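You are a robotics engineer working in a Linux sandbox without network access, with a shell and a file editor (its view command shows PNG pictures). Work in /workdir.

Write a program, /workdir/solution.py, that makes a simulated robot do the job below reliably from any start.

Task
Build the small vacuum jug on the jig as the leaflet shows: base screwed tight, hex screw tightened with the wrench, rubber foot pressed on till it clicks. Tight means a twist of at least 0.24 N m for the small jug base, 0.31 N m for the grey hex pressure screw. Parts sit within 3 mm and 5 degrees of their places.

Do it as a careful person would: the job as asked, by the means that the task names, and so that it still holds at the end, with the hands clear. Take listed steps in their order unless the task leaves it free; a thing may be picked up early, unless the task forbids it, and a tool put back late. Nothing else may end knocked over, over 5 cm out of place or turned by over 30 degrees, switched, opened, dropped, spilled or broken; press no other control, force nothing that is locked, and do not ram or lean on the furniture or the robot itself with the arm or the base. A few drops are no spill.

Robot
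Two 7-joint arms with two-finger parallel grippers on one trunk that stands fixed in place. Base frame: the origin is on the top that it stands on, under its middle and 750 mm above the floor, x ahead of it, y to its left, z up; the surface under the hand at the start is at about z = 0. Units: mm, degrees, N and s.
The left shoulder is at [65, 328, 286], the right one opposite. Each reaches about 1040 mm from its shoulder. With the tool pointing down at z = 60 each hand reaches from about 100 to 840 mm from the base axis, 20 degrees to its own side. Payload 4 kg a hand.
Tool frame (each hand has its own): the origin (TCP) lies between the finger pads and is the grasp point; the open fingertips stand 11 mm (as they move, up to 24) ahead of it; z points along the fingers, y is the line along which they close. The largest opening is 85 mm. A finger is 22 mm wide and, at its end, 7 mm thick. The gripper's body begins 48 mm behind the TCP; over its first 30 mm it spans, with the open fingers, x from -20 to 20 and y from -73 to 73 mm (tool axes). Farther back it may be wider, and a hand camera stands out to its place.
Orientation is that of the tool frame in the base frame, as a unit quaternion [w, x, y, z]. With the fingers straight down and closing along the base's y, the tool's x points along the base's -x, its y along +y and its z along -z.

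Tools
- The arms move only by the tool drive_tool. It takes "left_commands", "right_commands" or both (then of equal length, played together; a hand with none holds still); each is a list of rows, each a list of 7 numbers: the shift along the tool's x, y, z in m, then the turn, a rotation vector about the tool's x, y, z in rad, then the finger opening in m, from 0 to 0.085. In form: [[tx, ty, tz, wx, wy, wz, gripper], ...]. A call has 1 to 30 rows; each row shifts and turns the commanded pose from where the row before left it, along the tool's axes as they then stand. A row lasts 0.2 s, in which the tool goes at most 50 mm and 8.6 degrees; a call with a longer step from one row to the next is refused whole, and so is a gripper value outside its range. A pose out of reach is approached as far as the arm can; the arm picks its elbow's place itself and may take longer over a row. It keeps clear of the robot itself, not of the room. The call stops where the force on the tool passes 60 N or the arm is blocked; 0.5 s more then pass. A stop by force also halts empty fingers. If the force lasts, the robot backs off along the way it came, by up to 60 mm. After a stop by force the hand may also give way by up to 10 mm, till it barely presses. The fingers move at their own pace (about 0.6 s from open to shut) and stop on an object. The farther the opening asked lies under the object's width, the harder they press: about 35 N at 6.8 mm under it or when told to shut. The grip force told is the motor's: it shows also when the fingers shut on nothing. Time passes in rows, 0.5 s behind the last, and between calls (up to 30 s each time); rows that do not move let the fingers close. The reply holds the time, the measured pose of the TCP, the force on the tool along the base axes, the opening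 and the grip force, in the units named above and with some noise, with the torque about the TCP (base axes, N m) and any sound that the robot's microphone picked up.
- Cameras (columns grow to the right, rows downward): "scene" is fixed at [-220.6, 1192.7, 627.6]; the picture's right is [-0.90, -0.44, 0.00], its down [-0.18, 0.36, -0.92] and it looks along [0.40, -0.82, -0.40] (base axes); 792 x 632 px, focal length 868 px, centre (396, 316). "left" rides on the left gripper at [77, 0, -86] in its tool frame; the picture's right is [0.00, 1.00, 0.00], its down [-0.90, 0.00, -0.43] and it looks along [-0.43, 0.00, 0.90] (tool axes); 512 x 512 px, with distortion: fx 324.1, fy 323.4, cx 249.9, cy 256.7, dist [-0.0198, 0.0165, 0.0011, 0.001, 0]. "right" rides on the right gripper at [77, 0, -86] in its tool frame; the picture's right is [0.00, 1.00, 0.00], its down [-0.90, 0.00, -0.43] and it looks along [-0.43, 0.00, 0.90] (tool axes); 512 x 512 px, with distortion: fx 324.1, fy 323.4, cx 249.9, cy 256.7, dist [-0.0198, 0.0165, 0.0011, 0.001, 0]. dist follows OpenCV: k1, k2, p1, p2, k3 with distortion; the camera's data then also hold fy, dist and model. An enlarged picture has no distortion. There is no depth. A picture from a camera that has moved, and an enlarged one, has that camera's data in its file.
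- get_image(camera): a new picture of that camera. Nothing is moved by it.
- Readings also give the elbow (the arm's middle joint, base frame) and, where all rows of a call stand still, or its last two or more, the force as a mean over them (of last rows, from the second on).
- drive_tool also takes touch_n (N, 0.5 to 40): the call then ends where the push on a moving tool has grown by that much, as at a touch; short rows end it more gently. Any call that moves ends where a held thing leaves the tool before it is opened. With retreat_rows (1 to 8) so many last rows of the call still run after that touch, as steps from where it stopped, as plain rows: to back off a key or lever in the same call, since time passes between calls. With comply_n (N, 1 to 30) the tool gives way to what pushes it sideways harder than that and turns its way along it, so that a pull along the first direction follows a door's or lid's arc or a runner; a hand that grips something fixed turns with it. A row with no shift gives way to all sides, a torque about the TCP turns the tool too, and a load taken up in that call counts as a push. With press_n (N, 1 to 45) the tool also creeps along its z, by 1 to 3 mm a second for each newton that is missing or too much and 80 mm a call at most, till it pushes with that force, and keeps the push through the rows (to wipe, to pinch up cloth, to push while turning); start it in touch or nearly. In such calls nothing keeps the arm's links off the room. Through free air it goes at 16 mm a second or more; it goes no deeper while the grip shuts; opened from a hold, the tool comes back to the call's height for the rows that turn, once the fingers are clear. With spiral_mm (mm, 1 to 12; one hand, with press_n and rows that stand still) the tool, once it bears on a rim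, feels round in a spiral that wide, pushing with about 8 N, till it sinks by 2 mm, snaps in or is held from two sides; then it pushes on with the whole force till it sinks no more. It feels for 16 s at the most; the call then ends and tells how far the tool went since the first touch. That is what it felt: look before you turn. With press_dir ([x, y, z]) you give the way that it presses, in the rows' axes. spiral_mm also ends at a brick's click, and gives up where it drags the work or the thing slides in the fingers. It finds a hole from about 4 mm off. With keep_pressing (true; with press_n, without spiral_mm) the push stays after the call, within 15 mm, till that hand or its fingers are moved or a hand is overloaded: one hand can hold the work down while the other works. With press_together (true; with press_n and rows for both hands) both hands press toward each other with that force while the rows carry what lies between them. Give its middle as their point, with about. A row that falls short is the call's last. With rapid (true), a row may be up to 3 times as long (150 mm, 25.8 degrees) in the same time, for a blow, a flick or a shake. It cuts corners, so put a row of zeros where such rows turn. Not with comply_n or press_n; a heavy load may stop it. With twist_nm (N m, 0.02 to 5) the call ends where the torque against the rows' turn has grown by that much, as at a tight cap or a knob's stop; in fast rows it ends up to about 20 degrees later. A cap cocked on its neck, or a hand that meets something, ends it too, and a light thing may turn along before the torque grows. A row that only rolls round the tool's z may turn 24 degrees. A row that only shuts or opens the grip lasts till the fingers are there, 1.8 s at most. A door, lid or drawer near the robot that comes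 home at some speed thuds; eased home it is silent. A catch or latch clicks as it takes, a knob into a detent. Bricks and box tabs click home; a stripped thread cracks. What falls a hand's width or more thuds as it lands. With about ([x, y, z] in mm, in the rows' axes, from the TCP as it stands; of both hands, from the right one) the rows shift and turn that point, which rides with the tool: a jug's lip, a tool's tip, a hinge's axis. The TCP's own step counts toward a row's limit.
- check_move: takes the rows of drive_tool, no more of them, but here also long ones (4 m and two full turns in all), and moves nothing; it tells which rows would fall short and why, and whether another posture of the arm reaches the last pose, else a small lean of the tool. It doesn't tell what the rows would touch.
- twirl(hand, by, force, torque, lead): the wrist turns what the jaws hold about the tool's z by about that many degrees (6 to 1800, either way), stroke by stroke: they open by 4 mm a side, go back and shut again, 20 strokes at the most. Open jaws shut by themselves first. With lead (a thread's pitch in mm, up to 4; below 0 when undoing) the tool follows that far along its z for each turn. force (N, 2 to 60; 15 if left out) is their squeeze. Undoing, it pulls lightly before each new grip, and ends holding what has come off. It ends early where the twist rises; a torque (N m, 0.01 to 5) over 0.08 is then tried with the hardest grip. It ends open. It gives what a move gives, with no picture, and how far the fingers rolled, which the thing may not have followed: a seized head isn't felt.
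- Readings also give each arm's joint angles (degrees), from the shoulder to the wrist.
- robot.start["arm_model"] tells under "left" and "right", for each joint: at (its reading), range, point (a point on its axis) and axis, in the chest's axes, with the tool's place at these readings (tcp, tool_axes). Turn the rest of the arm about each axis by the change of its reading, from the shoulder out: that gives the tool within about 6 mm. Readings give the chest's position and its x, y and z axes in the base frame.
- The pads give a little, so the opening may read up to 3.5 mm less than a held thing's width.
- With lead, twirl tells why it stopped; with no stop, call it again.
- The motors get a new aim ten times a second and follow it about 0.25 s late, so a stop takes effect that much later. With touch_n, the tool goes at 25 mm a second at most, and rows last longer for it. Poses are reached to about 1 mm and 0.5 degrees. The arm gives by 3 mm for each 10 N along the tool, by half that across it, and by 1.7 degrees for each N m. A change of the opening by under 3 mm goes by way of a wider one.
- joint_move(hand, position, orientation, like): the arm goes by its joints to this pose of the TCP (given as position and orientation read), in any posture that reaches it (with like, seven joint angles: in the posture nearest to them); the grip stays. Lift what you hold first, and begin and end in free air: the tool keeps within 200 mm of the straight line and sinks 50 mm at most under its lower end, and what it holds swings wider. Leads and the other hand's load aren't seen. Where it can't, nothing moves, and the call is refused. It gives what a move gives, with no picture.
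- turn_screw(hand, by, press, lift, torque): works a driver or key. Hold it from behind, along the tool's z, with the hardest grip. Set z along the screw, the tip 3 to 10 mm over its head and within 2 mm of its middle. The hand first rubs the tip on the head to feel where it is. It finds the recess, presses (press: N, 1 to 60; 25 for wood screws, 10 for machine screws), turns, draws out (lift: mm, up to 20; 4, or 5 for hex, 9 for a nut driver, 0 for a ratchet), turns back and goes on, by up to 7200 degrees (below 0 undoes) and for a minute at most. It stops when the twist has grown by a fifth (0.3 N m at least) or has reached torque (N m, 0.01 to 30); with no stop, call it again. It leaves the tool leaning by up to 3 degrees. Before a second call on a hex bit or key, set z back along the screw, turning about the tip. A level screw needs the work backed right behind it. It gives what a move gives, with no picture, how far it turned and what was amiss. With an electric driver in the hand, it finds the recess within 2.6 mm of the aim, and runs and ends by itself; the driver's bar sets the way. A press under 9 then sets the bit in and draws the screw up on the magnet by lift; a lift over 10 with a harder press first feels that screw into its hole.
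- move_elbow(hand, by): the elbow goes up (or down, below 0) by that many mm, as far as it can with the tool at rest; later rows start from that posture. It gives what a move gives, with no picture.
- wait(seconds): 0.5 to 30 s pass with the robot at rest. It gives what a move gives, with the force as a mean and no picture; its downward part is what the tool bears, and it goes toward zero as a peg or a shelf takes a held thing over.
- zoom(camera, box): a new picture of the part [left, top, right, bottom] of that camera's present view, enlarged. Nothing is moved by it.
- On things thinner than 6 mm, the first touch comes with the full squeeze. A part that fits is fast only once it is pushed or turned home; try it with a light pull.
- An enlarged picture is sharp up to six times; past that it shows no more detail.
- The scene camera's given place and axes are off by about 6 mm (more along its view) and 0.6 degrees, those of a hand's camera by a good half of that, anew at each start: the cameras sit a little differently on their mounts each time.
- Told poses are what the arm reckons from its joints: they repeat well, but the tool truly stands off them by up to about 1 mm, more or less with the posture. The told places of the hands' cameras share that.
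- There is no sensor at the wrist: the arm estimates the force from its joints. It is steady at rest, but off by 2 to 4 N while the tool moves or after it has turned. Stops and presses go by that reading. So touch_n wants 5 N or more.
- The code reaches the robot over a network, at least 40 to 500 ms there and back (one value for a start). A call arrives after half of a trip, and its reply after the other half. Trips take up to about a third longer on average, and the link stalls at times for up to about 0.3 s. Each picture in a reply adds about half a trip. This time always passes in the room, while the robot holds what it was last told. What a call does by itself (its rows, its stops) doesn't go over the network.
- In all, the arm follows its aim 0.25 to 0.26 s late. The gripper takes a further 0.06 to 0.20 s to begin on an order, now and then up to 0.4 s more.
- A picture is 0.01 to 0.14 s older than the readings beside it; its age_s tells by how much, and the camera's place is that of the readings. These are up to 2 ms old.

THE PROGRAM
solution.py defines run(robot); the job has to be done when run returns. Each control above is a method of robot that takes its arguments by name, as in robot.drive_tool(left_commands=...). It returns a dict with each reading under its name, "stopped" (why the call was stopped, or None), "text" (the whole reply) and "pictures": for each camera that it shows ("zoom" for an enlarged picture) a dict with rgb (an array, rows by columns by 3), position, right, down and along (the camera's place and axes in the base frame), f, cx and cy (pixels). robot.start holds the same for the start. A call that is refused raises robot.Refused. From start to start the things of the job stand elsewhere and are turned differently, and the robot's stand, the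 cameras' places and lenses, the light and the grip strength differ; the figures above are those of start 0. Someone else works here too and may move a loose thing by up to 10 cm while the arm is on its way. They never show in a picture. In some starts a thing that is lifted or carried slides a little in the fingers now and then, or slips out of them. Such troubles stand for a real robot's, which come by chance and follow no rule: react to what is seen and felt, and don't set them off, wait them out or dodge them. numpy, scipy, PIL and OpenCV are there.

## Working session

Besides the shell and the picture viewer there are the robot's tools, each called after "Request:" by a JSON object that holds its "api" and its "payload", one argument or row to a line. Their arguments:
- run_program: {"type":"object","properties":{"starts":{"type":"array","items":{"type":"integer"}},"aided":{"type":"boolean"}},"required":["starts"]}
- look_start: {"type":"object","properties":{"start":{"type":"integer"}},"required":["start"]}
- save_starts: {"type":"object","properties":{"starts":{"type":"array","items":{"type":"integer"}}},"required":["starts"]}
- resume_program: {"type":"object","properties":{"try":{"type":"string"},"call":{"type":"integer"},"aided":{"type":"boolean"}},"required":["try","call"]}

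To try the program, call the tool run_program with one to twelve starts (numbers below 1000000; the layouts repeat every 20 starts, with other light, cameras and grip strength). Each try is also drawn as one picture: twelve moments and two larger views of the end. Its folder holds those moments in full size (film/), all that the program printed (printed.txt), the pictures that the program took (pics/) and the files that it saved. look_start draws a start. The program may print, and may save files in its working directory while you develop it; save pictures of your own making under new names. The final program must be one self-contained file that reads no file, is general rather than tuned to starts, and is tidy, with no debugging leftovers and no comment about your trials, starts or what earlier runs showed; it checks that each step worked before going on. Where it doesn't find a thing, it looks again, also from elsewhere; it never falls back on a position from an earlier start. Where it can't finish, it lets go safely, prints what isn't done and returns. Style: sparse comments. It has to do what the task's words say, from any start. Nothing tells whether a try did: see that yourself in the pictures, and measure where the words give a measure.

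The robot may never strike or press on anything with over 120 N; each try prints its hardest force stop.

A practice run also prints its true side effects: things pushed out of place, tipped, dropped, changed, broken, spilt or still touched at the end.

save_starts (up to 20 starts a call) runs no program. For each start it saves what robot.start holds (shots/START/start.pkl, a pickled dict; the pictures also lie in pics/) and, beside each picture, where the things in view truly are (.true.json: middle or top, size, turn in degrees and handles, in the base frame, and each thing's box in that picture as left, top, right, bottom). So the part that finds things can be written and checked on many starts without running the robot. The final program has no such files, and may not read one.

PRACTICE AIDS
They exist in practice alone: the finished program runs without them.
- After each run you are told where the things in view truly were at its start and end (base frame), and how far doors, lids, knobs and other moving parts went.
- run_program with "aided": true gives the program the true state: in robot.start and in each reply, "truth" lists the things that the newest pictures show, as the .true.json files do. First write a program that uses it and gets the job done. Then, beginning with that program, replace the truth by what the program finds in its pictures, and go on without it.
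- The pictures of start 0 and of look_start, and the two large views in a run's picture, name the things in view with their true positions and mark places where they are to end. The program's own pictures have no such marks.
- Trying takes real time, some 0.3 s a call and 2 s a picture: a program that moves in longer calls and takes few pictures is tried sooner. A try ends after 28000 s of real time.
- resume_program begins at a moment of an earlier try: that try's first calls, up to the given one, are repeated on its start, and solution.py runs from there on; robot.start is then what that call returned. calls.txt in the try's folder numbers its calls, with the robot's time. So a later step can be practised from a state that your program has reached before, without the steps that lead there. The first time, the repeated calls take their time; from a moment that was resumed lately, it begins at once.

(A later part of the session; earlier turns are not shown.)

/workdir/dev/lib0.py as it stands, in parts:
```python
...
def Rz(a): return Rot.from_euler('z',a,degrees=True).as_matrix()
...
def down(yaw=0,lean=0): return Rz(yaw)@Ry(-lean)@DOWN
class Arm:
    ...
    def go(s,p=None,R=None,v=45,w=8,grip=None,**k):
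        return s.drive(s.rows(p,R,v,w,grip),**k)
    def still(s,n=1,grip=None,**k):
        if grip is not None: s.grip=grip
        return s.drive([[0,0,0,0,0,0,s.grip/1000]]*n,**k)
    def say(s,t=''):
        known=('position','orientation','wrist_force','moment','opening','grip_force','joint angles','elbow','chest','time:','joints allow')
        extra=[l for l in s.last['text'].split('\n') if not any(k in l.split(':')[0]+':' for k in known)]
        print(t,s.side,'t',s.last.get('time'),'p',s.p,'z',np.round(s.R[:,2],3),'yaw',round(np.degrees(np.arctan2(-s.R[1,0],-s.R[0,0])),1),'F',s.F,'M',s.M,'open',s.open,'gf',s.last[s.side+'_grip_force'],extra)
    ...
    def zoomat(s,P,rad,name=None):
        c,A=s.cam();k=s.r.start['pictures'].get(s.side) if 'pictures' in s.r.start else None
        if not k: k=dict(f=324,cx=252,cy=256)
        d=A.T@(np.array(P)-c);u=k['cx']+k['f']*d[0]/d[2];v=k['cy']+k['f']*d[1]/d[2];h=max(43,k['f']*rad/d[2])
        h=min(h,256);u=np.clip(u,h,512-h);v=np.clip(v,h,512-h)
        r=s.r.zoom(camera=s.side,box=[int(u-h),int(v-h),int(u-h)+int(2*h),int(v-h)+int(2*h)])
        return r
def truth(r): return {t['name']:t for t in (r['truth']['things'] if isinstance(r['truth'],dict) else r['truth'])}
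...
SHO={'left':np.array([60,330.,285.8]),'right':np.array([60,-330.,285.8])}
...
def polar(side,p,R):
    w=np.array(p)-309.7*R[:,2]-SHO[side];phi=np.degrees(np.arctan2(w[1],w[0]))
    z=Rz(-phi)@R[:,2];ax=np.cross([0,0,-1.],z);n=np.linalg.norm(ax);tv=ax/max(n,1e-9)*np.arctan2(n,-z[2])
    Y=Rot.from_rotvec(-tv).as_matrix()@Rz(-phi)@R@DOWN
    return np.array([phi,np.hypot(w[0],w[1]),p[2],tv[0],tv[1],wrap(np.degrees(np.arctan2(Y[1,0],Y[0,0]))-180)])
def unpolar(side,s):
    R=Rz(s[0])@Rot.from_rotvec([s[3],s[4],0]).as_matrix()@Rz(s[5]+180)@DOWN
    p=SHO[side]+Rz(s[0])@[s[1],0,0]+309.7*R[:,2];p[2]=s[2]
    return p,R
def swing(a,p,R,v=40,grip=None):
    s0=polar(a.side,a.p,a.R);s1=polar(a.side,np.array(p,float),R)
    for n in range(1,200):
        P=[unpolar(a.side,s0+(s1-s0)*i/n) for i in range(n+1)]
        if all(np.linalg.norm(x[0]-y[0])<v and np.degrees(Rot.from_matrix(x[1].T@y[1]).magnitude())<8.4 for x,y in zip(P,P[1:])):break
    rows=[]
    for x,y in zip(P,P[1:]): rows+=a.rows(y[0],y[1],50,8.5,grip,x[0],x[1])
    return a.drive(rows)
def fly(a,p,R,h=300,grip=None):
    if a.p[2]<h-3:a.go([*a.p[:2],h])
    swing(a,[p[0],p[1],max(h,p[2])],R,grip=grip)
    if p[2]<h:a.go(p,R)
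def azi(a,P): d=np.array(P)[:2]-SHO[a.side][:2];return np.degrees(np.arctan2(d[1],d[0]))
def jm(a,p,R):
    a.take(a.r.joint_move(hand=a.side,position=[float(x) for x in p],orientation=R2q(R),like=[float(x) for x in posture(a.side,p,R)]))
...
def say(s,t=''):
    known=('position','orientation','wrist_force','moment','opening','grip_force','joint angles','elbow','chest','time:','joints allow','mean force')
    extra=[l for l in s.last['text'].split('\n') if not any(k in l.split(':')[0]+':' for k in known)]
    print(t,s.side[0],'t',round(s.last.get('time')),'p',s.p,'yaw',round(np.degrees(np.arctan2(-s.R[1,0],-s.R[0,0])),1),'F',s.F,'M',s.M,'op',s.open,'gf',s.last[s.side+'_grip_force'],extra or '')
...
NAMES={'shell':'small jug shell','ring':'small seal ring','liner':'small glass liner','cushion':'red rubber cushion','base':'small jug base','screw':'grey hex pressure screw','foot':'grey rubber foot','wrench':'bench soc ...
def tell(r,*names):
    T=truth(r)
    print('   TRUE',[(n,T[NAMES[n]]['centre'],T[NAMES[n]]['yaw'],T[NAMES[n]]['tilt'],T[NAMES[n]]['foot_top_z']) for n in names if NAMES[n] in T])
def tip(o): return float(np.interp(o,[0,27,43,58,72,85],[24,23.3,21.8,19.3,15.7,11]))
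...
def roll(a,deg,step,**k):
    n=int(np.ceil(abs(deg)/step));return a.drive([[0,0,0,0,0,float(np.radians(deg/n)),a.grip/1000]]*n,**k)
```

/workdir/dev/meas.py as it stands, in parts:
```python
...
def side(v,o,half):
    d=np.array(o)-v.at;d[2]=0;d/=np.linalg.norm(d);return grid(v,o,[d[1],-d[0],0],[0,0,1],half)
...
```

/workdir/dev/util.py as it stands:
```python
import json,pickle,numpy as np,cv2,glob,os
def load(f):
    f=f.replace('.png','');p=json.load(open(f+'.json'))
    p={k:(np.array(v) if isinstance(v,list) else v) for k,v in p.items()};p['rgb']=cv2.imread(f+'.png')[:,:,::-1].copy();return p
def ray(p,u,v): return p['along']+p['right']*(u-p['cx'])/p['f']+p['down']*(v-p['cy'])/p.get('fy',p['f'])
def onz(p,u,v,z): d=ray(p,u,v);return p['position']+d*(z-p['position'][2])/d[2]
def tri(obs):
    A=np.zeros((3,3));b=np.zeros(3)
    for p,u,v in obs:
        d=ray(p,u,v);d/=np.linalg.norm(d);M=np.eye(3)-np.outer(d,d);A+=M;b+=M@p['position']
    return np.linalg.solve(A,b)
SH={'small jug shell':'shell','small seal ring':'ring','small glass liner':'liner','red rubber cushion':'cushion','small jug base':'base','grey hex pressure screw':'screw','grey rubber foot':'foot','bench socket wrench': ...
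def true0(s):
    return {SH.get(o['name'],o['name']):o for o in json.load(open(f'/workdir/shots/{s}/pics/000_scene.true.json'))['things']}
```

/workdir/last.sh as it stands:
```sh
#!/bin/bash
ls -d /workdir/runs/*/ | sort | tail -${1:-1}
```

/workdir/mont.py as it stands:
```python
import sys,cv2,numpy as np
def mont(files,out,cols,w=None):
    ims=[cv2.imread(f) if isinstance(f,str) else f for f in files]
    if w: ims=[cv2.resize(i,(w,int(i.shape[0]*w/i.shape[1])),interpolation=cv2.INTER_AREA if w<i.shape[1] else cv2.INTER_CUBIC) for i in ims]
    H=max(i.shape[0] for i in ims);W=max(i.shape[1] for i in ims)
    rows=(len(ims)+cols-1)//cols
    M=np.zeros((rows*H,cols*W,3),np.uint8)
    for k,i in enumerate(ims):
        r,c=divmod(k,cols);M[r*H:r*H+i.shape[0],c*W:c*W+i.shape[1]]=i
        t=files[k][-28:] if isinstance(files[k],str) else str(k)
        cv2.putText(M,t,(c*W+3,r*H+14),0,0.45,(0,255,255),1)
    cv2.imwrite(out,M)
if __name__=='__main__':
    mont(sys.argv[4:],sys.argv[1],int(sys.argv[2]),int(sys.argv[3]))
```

Request:
{"api": "resume_program", "payload": {
  "try": "runs/013_start1",
  "call": 284,
  "aided": true
}}

```text
start 1: the program ran to its end; ended at 491 s after 90 calls; force stops 0; side effects: sj wrench is still touched; picture: runs/014_start1/film.png
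truly, at the start (base frame, mm): small jug shell middle [379.0, 82.0, 53.0], turned 41.0 degrees; small seal ring middle [385.0, 286.0, 37.0], turned -90.0 degrees; small glass liner middle [498.0, 293.0, 66.0], turned 16.0 degrees; red rubber cushion middle [291.0, 266.0, 7.0], turned 124.0 degrees; small jug base middle [181.0, -60.0, 38.0], turned 53.0 degrees; grey hex pressure screw middle [299.0, -450.0, 11.0], turned 169.0 degrees; grey rubber foot middle [170.0, -334.0, 11.0], turned 17.0 degrees; leaflet middle [609.0, -134.0, 133.0], turned -87.0 degrees; bench socket wrench middle [401.0, -274.0, 36.0], turned -119.0 degrees
truly, at the end (base frame, mm): small jug shell middle [325.0, -48.0, 64.0], turned -94.0 degrees; small jug base middle [327.0, -60.0, 145.0], turned 56.0 degrees; grey hex pressure screw middle [327.0, -59.0, 178.0], turned 135.0 degrees; grey rubber foot middle [170.0, -334.0, 11.0], turned 17.0 degrees; bench socket wrench middle [328.0, -59.0, 212.0], turned 8.0 degrees; leaflet middle [609.0, -134.0, 133.0], turned -87.0 degrees
regrip [323.4 -59.7 228.3] -123.9 [4.4 0.8 0.3] 0.04 36.1  ([324.0, -60.0, 211.0], -123.0, 0) 53 -60.0 
fwd [323.6 -59.5 228.6] 66.5 [1.8 0.1 3. ] 0.15 36.1  ([324.0, -60.0, 211.0], 67.0, 0) 54 -228.0 
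regrip [323.6 -60.4 228.7] -114.0 [4.3 0.9 0. ] 0.13 36.3  ([324.0, -60.0, 211.0], 68.0, 0) 54 -229.0 
-116 0.09 36.3 65 130 150  | -119 0.27 36.3 62 127 150  | -122 0.29 36.3 60 124 150  | -125 0.26 36.3 57 121 150  | -128 0.36 36.3 54 119 150  | -131 0.31 36.3 51 116 150  | -134 0.44 36.3 48 113 150  | -137 0.22 36.3 44 110 150  | -140 0.41 36.3 42 107 150  | -143 0.43 36.3 39 104 150  | -146 0.49 36.3 36 101 150  | -149 0.6 36.3 33 98 150  | -152 0.5 36.3 30 95 150  | -155 0.43 36.3 27 92 150  | -158 0.48 36.3 24 89 150  | -161 0.46 36.3 21 86 150  | -164 0.59 36.3 18 83 150  | -167 0.39 36.3 15 80 150  | -169 0.84 36.3 13 79 150  | -173 0.79 36.7 13 80 150  | -176 0.73 36.7 13 80 150  | -179 0.69 36.7 14 80 150  | 178 0.53 36.7 14 80 150  | 175 0.51 36.7 14 80 150  | 172 0.31 36.3 14 80 150  | 169 0.5 36.1 14 80 150  | 167 0.76 36.1 13 80 150  | 163 0.76 36.3 13 79 150  | 160 0.63 36.7 13 79 150  | 157 0.7 36.7 13 80 150  | 154 0.68 36.7 13 80 150  | 152 0.91 37.2 13 79 150  | 150 1.43 37.2 11 79 150  | 148 2.03 37.6 10 79 150  | 146 2.92 38.7 9 79 150  | 143 3.05 41.6 9 78 151  | 141 3.69 44.0 9 79 150  | 139 3.83 46.9 8 79 150  | 137 4.44 49.3 8 79 150  |  r t 491 p [323.6 -59.8 227.2] yaw 136.6 F [ 6.   0.7 -0.9] M [0.16 0.67 4.44] op 49.3 gf 29.8
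```

```bash
cd /workdir; cat > dev/e4.py <<'E'
def run(robot):
    robot.start=robot.wait(seconds=0.5)
    L=Arm(robot,'left');R=Arm(robot,'right');R.grip=0
    J=np.array([324.6,-60.1,0.])
    def obs(z,rad,*n): L.zoomat(J+[0,0,z],rad);tell(robot.get_image(camera='scene'),*n)
    own=lambda:robot.zoom(camera='right',box=[136,170,376,410])
    roll(R,-40,4);R.say();tell(R.last,'wrench','screw','base')
    R.go([*R.p[:2],300],v=8);tell(R.last,'wrench','screw','base')
    fly(R,[401,-274,90],down(-119));R.go([401,-274,50],v=4,touch_n=8);R.say('put');R.still(1,70);R.go(R.p+[0,0,60])
    F=np.array([170,-334,0.]);Rr=down(178,28)
    p=F+[0,0,2]-Rr[:,2]*tip(58)+[0,0,11*np.sin(np.radians(28))]-[3,0,0]
    fly(R,p+[0,0,60],Rr,grip=75);R.say('hover');print(p,R.q);R.go(p,v=15);R.still(1,0);R.say('grip');print(R.q);own()
    R.go(R.p+[0,0,60]);tell(robot.get_image(camera='scene'),'foot');rel=R.R.T@(np.array(truth(R.last)[NAMES['foot']]['centre'])-[0,0,11]-R.p);print(rel)
    Rr=down(azi(R,J)+180,28)
    fly(R,J+[0,0,196]-Rr@rel,Rr);obs(190,45,'foot');own()
    R.go(J+[0,0,165]-Rr@rel,Rr,v=2,touch_n=5);R.say('touch');obs(190,45,'foot')
    R.still(1,75);R.go(R.p+[0,0,40]);obs(190,45,'foot')
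    R.go(J+[0,0,235],down(azi(R,J)+180),grip=20);R.go(J+[0,0,205],v=2,touch_n=5);R.say('touch');tell(R.last,'foot')
    for f in (10,20,30,40):
        R.still(6,press_n=f);R.say(str(f));tell(R.last,'foot')
    print([k for k in R.last])
    R.go(R.p+[0,0,60]);obs(190,45,'foot','base')
E
cat dev/lib0.py dev/e4.py > solution.py
```

```text
(no output)
```

Request:
{"api": "resume_program", "payload": {
  "try": "runs/014_start1",
  "call": 374,
  "aided": true
}}

```text
start 1: the program ran to its end; ended at 542 s after 38 calls; force stops 0; side effects: none; picture: runs/015_start1/film.png
truly, at the start (base frame, mm): small jug shell middle [379.0, 82.0, 53.0], turned 41.0 degrees; small seal ring middle [385.0, 286.0, 37.0], turned -90.0 degrees; small glass liner middle [498.0, 293.0, 66.0], turned 16.0 degrees; red rubber cushion middle [291.0, 266.0, 7.0], turned 124.0 degrees; small jug base middle [181.0, -60.0, 38.0], turned 53.0 degrees; grey hex pressure screw middle [299.0, -450.0, 11.0], turned 169.0 degrees; grey rubber foot middle [170.0, -334.0, 11.0], turned 17.0 degrees; leaflet middle [609.0, -134.0, 133.0], turned -87.0 degrees; bench socket wrench middle [401.0, -274.0, 36.0], turned -119.0 degrees
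truly, at the end (base frame, mm): small jug shell middle [325.0, -48.0, 63.0], turned -91.0 degrees; small jug base middle [325.0, -60.0, 144.0], turned 60.0 degrees; grey rubber foot middle [325.0, -60.0, 184.0], turned 58.0 degrees; bench socket wrench middle [401.0, -274.0, 36.0], turned 102.0 degrees; leaflet middle [609.0, -134.0, 133.0], turned -87.0 degrees
 yaw -118.9 F [ 0.3  0.6 -2.6] M [-0.04  0.31  0.05] op 36.7 gf 31.0 ['stopped in row 10 (right hand): the force on the tool changed by as much as was asked']
hover r t 512 p [ 176.4 -333.6   84.1] yaw 178.5 F [ 1.  -0.1  0.8] M [ 0.05  0.4  -0.04] op 75.2 gf 0.0 
[ 176.06 -334.32   24.21] [-48.8  53.6 -72.9 138.2  42.4  62.3 -62.7]
grip r t 515 p [ 176.5 -334.8   25. ] yaw 178.5 F [ 0.2 -0.6  1.7] M [-0.01  0.08 -0.16] op 58.1 gf 31.9 
[-43.   61.1 -61.4 140.   55.7  54.9 -69.7]
   TRUE [('foot', [169.0, -335.0, 71.0], 17.0, 0, [60.0, 82.0])]
[ 6.15  0.37 25.38]
   TRUE [('foot', [324.0, -61.0, 206.0], 58.0, 1, [195.0, 218.0])]
touch r t 526 p [329.1 -54.4 200.1] yaw -134.5 F [ 0.3 -0.7  0.4] M [ 0.19 -0.06 -0.12] op 57.6 gf 30.3 ['stopped in row 14 (right hand): the force on the tool changed by as much as was asked']
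   TRUE [('foot', [324.0, -60.0, 185.0], 58.0, 1, [173.0, 197.0])]
   TRUE [('foot', [324.0, -60.0, 185.0], 58.0, 0, [174.0, 196.0])]
touch r t 533 p [324.7 -59.8 220.1] yaw -134.5 F [-1.8  1.   0.8] M [-0.13 -0.31  0.15] op 20.5 gf 0.1 ['stopped in row 10 (right hand): the force on the tool changed by as much as was asked']
   TRUE [('foot', [324.0, -60.0, 185.0], 58.0, 0, [174.0, 196.0])]
10 r t 534 p [324.9 -59.5 219.6] yaw -134.6 F [-2.1  0.5 10.7] M [ 0.   -0.34  0.07] op 20.5 gf 0.3 
   TRUE [('foot', [325.0, -60.0, 185.0], 58.0, 0, [173.0, 196.0])]
20 r t 536 p [325.3 -59.1 218.5] yaw -134.6 F [-2.4 -0.8 18.2] M [-0.31 -0.13  0.  ] op 20.9 gf 0.7 ['heard: snap']
   TRUE [('foot', [325.0, -59.0, 184.0], 58.0, 0, [172.0, 195.0])]
30 r t 538 p [324.5 -57.7 217.6] yaw -134.5 F [-3.3 -2.5 28.8] M [-0.12  0.01  0.15] op 22.4 gf 3.7 
   TRUE [('foot', [325.0, -59.0, 184.0], 58.0, 0, [172.0, 195.0])]
40 r t 540 p [324.7 -57.1 217.4] yaw -134.5 F [-3.5 -3.9 40.1] M [-0.09 -0.19  0.05] op 22.4 gf 7.3 
   TRUE [('foot', [325.0, -59.0, 184.0], 58.0, 0, [172.0, 195.0])]
['stopped', 'text', 'time', 'left_position', 'left_orientation', 'left_wrist_force', 'left_mean force', 'left_moment', 'left_opening', 'left_grip_force', 'left_joint angles', 'left_elbow', 'right_position', 'right_orientation', 'right_wrist_force', 'right_mean force', 'right_moment', 'right_opening', 'right_grip_force', 'right_joint angles', 'right_elbow', "right joints allow a turn about the tool's z of", 'chest position', 'chest axes', 'truth', 'pictures']
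   TRUE [('foot', [325.0, -60.0, 184.0], 58.0, 0, [173.0, 195.0]), ('base', [325.0, -60.0, 144.0], 60.0, 0, [107.0, 182.0])]
```

```bash
cd $(/workdir/last.sh); pwd; head -12 printed.txt | cut -c1-250; tail -1 calls.txt;  python3 ../../mont.py ../../v/a.png 6 320 $(ls pics/*zoom.png | tail -6)
```

```text
/workdir/runs/015_start1
 r t 495 p [324.1 -60.8 229.2] yaw 168.6 F [5.9 1.4 0.4] M [ 0.    0.71 -0.15] op 36.7 gf 31.0 
   TRUE [('wrench', [324.0, -61.0, 212.0], 29.0, 0, [176.0, 247.0]), ('base', [325.0, -61.0, 144.0], 62.0, 0, [106.0, 182.0])]
   TRUE [('wrench', [324.0, -61.0, 283.0], 29.0, 1, [246.0, 319.0]), ('base', [325.0, -60.0, 144.0], 60.0, 0, [107.0, 182.0])]
put r t 504 p [ 400.6 -273.8   59.9] yaw -118.9 F [ 0.3  0.6 -2.6] M [-0.04  0.31  0.05] op 36.7 gf 31.0 ['stopped in row 10 (right hand): the force on the tool changed by as much as was asked']
hover r t 512 p [ 176.4 -333.6   84.1] yaw 178.5 F [ 1.  -0.1  0.8] M [ 0.05  0.4  -0.04] op 75.2 gf 0.0 
[ 176.06 -334.32   24.21] [-48.8  53.6 -72.9 138.2  42.4  62.3 -62.7]
grip r t 515 p [ 176.5 -334.8   25. ] yaw 178.5 F [ 0.2 -0.6  1.7] M [-0.01  0.08 -0.16] op 58.1 gf 31.9 
[-43.   61.1 -61.4 140.   55.7  54.9 -69.7]
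   TRUE [('foot', [169.0, -335.0, 71.0], 17.0, 0, [60.0, 82.0])]
[ 6.15  0.37 25.38]
   TRUE [('foot', [324.0, -61.0, 206.0], 58.0, 1, [195.0, 218.0])]
touch r t 526 p [329.1 -54.4 200.1] yaw -134.5 F [ 0.3 -0.7  0.4] M [ 0.19 -0.06 -0.12] op 57.6 gf 30.3 ['stopped in row 14 (right hand): the force on the tool changed by as much as was asked']
412 541.5 s get_image
```

View /workdir/v/a.png

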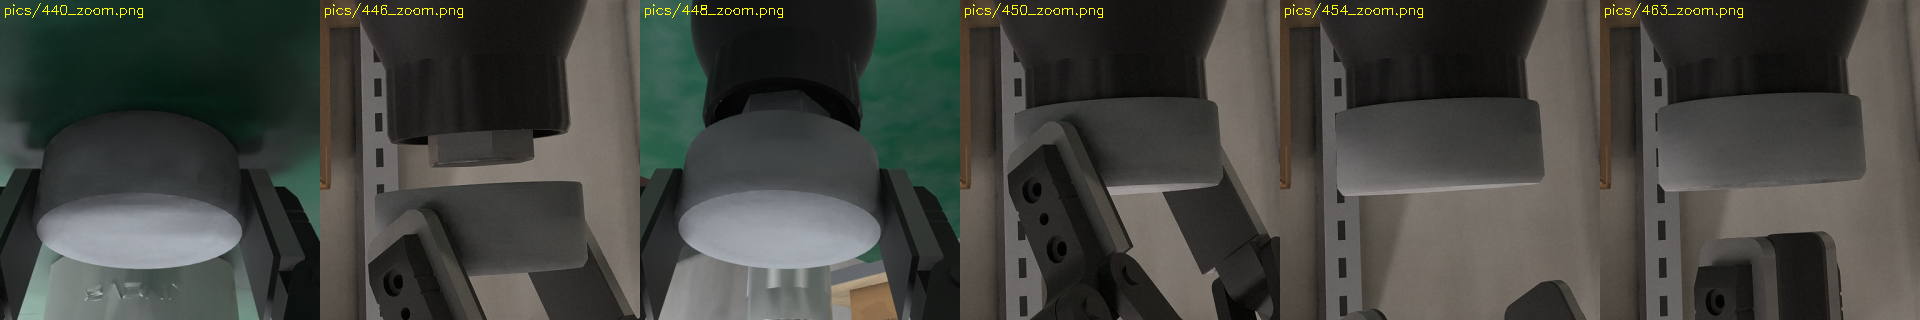

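```bash
cd /workdir
cat > dev/e5.py <<'E'
def run(robot):
    L=Arm(robot,'left');R=Arm(robot,'right')
    for a in (L,R):
        s=polar(a.side,a.p,a.R);s[1]=min(s[1],340);s[2]=400;p,_=unpolar(a.side,s);a.go(p);a.say('in')
    for a,s in ((L,1),(R,-1)):
        jm(a,*unpolar(a.side,[s*35,280,380,0,0,0]));print(a.q)
    for a,s in ((L,1),(R,-1)):
        for az in (-70,-35,0,35):
            p=SHO[a.side]+Rz(s*az)@[310,0,0];p[2]=390
            swing(a,p,down(s*az+180,-10));print(a.q,(a.p-p).round(1));robot.zoom(camera=a.side,box=[0,0,512,512])
E
cat dev/lib0.py dev/e5.py > solution.py
```

```text
(no output)
```

Request:
{"api": "run_program", "payload": {
  "starts": [0,18],
  "aided": true
}}

```text
start 0: the program ran to its end; ended at 40 s after 20 calls; force stops 0; side effects: none; picture: runs/016_start0/film.png
truly, at the start (base frame, mm): small jug shell middle [295.0, 240.0, 53.0], turned 17.0 degrees; small seal ring middle [385.0, 486.0, 37.0], turned -90.0 degrees; small glass liner middle [378.0, 275.0, 29.0], turned -174.0 degrees; red rubber cushion middle [485.0, 370.0, 7.0], turned 145.0 degrees; small jug base middle [294.0, -4.0, 38.0], turned -98.0 degrees; grey hex pressure screw middle [272.0, -88.0, 11.0], turned 160.0 degrees; grey rubber foot middle [398.0, -298.0, 11.0], turned -42.0 degrees; bench socket wrench middle [448.0, -107.0, 36.0], turned -91.0 degrees; leaflet middle [593.0, 79.0, 133.0], turned -89.0 degrees
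truly, at the end (base frame, mm): small jug shell middle [295.0, 240.0, 53.0], turned 17.0 degrees; small seal ring middle [385.0, 486.0, 37.0], turned -90.0 degrees; small glass liner middle [378.0, 275.0, 29.0], turned -174.0 degrees; red rubber cushion middle [485.0, 370.0, 7.0], turned 145.0 degrees; small jug base middle [294.0, -4.0, 38.0], turned -98.0 degrees; grey hex pressure screw middle [272.0, -88.0, 11.0], turned 160.0 degrees; grey rubber foot middle [398.0, -298.0, 11.0], turned -42.0 degrees
in l t 1 p [399.2 358.3 400.1] yaw 0.0 F [-0.5  1.2 -1.1] M [-0.13 -0.11  0.03] op 85.3 gf 0.0 
in r t 2 p [301.  -91.3 399.6] yaw -0.0 F [0.7 1.4 1.1] M [-0.21  0.11 -0.03] op 85.3 gf 0.0 
[-32.3  -4.7   2.4  97.6   0.4  87.1  -0.4]
[-29.1  -4.8   5.7  97.6   0.3  87.2  -0.4]
[ 11.3 -11.8 -45.3  98.4 -10.5  79.9  14.3] [-2.3  0.5  1.3]
[ -2.   -8.  -29.8  98.4  -5.4  79.    7.4] [ 1.8  0.8 -1.5]
[-15.6  -8.1 -12.5  99.2  -2.5  78.4   3.6] [-0.1 -0.9  0.6]
[-29.5  -7.9   4.3  99.3   1.   78.7  -1.5] [ 0.8 -1.  -0.5]
[ 12.3 -11.  -44.9  98.6 -10.1  79.6  13.7] [-1.5 -0.3 -2.1]
[ -0.9  -8.4 -29.1  98.3  -5.3  79.    7.5] [1.  0.3 0.8]
[-14.8  -7.9 -11.9  99.   -2.1  78.7   3.1] [-0.8 -0.2  0.4]
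[-32.9  -7.8   1.4  99.1   0.7  78.9  -0.9] [1.  0.8 0.8]

start 18: the program ran to its end; ended at 45 s after 20 calls; force stops 0; side effects: none; picture: runs/016_start18/film.png
truly, at the start (base frame, mm): small jug shell middle [321.0, 221.0, 53.0], turned -140.0 degrees; small glass liner middle [187.0, 286.0, 66.0], turned -157.0 degrees; small jug base middle [118.0, 4.0, 38.0], turned 171.0 degrees; grey hex pressure screw middle [19.0, -84.0, 11.0], turned -160.0 degrees; grey rubber foot middle [321.0, -328.0, 11.0], turned -28.0 degrees; box of cushions middle [555.0, 610.0, 30.0], turned -85.0 degrees; leaflet middle [519.0, 140.0, 133.0], turned -90.0 degrees; bench socket wrench middle [354.0, -123.0, 36.0], turned -72.0 degrees
truly, at the end (base frame, mm): small jug shell middle [321.0, 221.0, 53.0], turned -140.0 degrees; small glass liner middle [187.0, 286.0, 66.0], turned -157.0 degrees; red rubber cushion middle [74.0, 158.0, 7.0], turned 126.0 degrees; small jug base middle [118.0, 4.0, 38.0], turned 171.0 degrees; grey hex pressure screw middle [19.0, -84.0, 11.0], turned -160.0 degrees; grey rubber foot middle [321.0, -328.0, 11.0], turned -28.0 degrees; box of cushions middle [555.0, 610.0, 30.0], turned -85.0 degrees
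in l t 1 p [392.  402.9 399.9] yaw -0.1 F [ 1.1 -0.2 -1.2] M [ 0.11  0.19 -0.06] op 85.0 gf 0.0 
in r t 3 p [305.5 -95.8 399.9] yaw -0.0 F [ 0.3 -0.4  0.9] M [ 0.06  0.25 -0.07] op 85.0 gf 0.0 
[-30.1  -4.6   4.7  97.4   0.3  87.4  -0.2]
[-28.5  -4.9   6.   97.6   0.6  87.1  -0.7]
[ 12.  -10.8 -45.6  98.3  -9.5  79.7  13.5] [-0.2  0.  -1.6]
[ -1.3  -8.6 -28.8  98.9  -5.9  78.8   8.1] [-0.1  1.  -1.3]
[-14.8  -8.  -12.3  99.1  -2.   78.8   2.4] [-1.4 -1.1  0.2]
[-32.8  -7.6   2.   99.1   0.3  78.8  -0.1] [ 1.3  0.3 -0.9]
[ 10.2 -11.7 -45.8  98.3 -11.   80.1  15. ] [-1.8 -0.2  0.8]
[ -2.9  -8.6 -30.3  98.4  -5.8  79.1   8.2] [ 0.8 -0.6  0.5]
[-16.5  -7.9 -13.2  99.   -2.5  78.8   3.1] [-1.   0.1  0.1]
[-30.3  -8.2   3.9  99.5   0.7  78.3  -0.4] [1.5 0.1 1. ]
```

```bash
cd /workdir; python3 mont.py v/a.png 4 400 $(for d in $(./last.sh 2); do ls $d/pics/*zoom.png; done)
```

```text
(no output)
```

View /workdir/v/a.png

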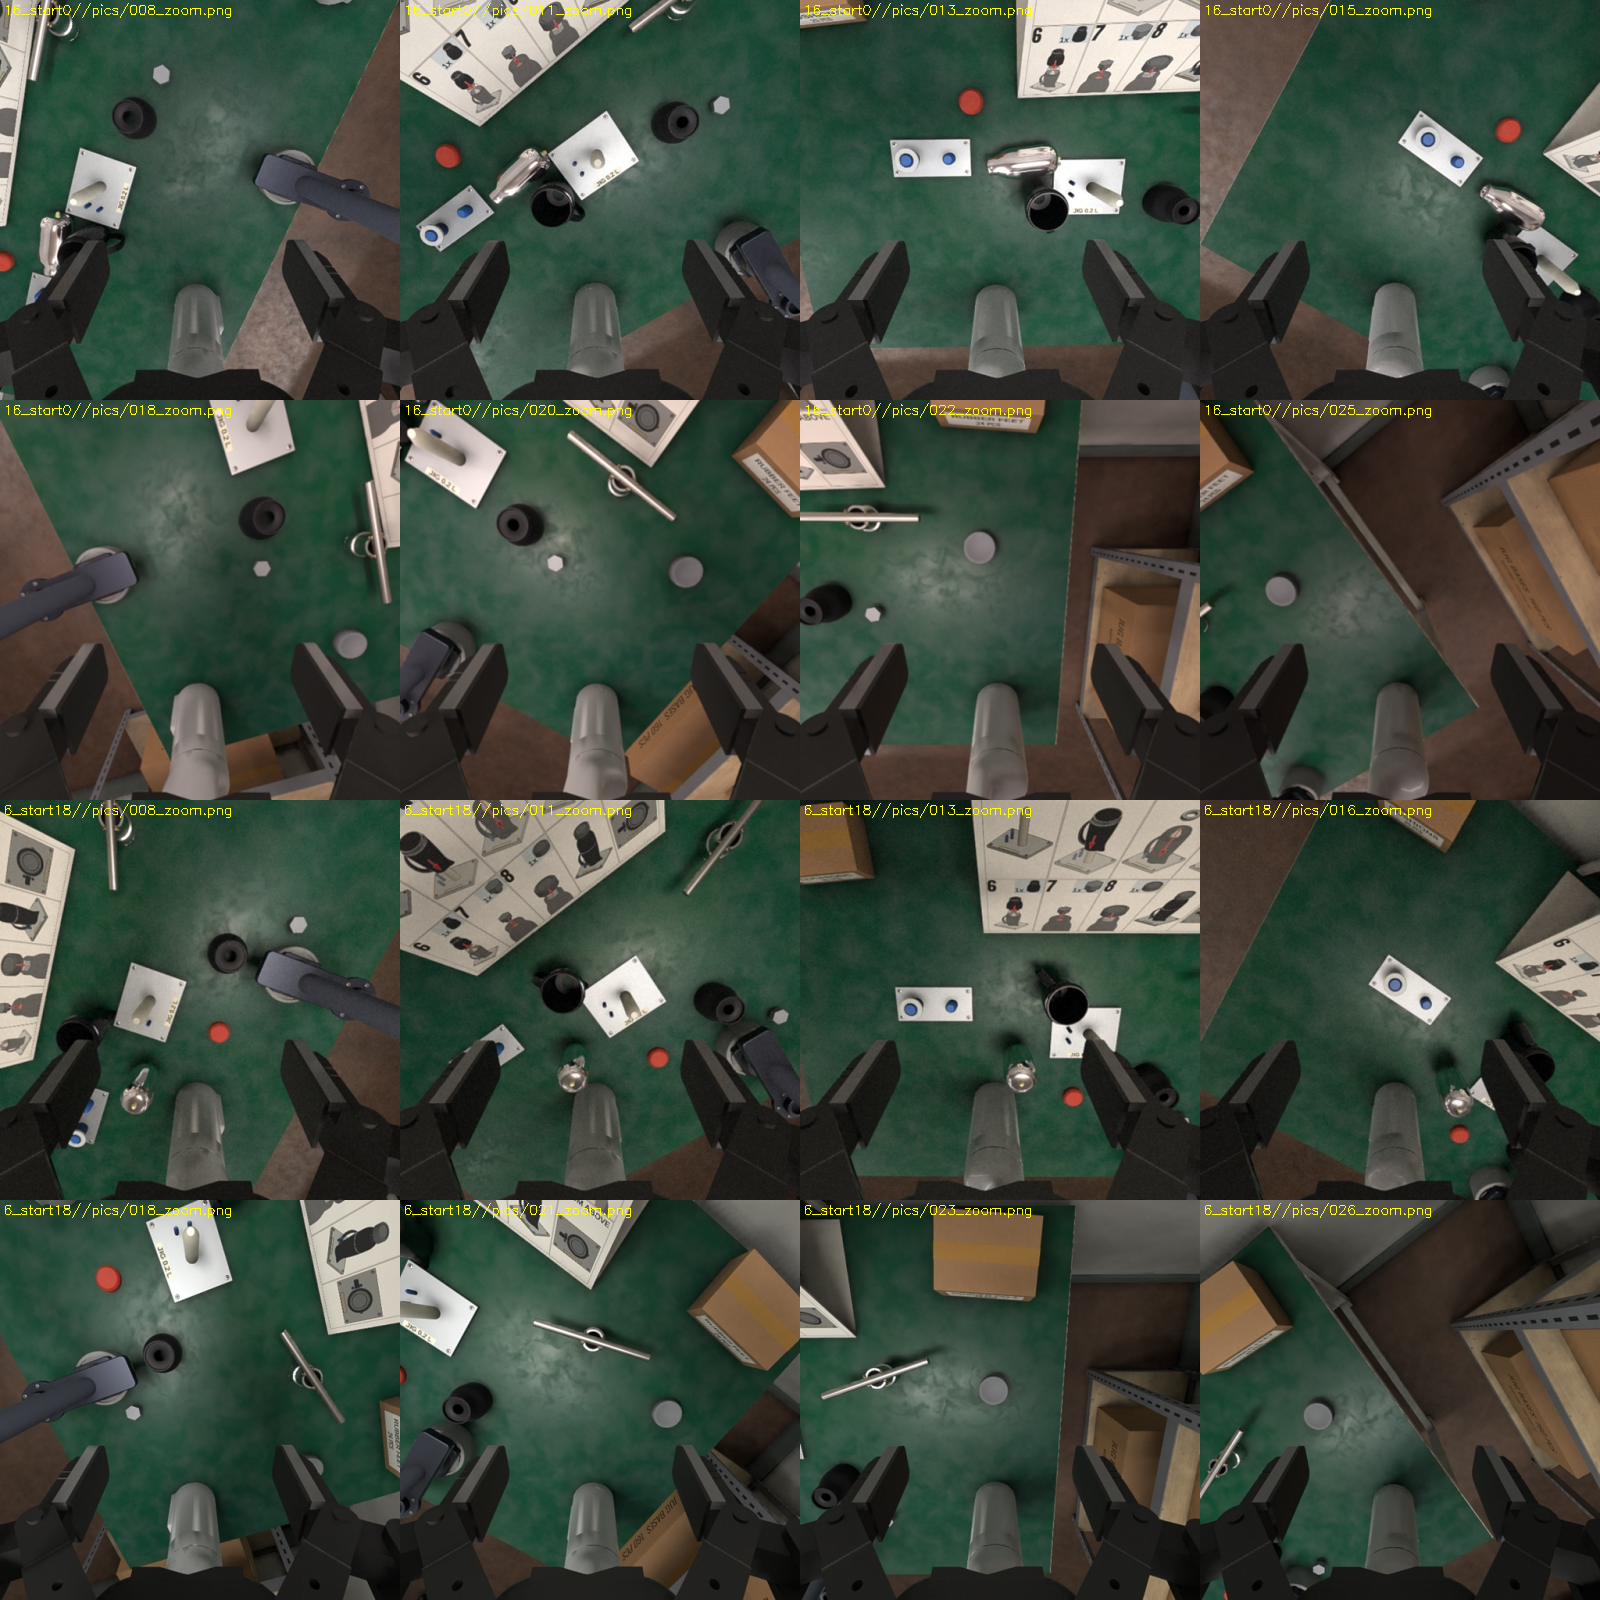

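```bash
cd /workdir && ls dev runs v | head -120
```

```text
dev:
ba.py
e1.py
e2.py
e3.py
e4.py
e5.py
lib0.py
meas.py
util.py
vis0.py

runs:
002_start0
003_start1
005_start1
006_start1
007_start1
008_start1
009_start1
010_start1
011_start1
012_start1
013_start1
014_start1
015_start1
016_start0
016_start18

v:
a.png
```

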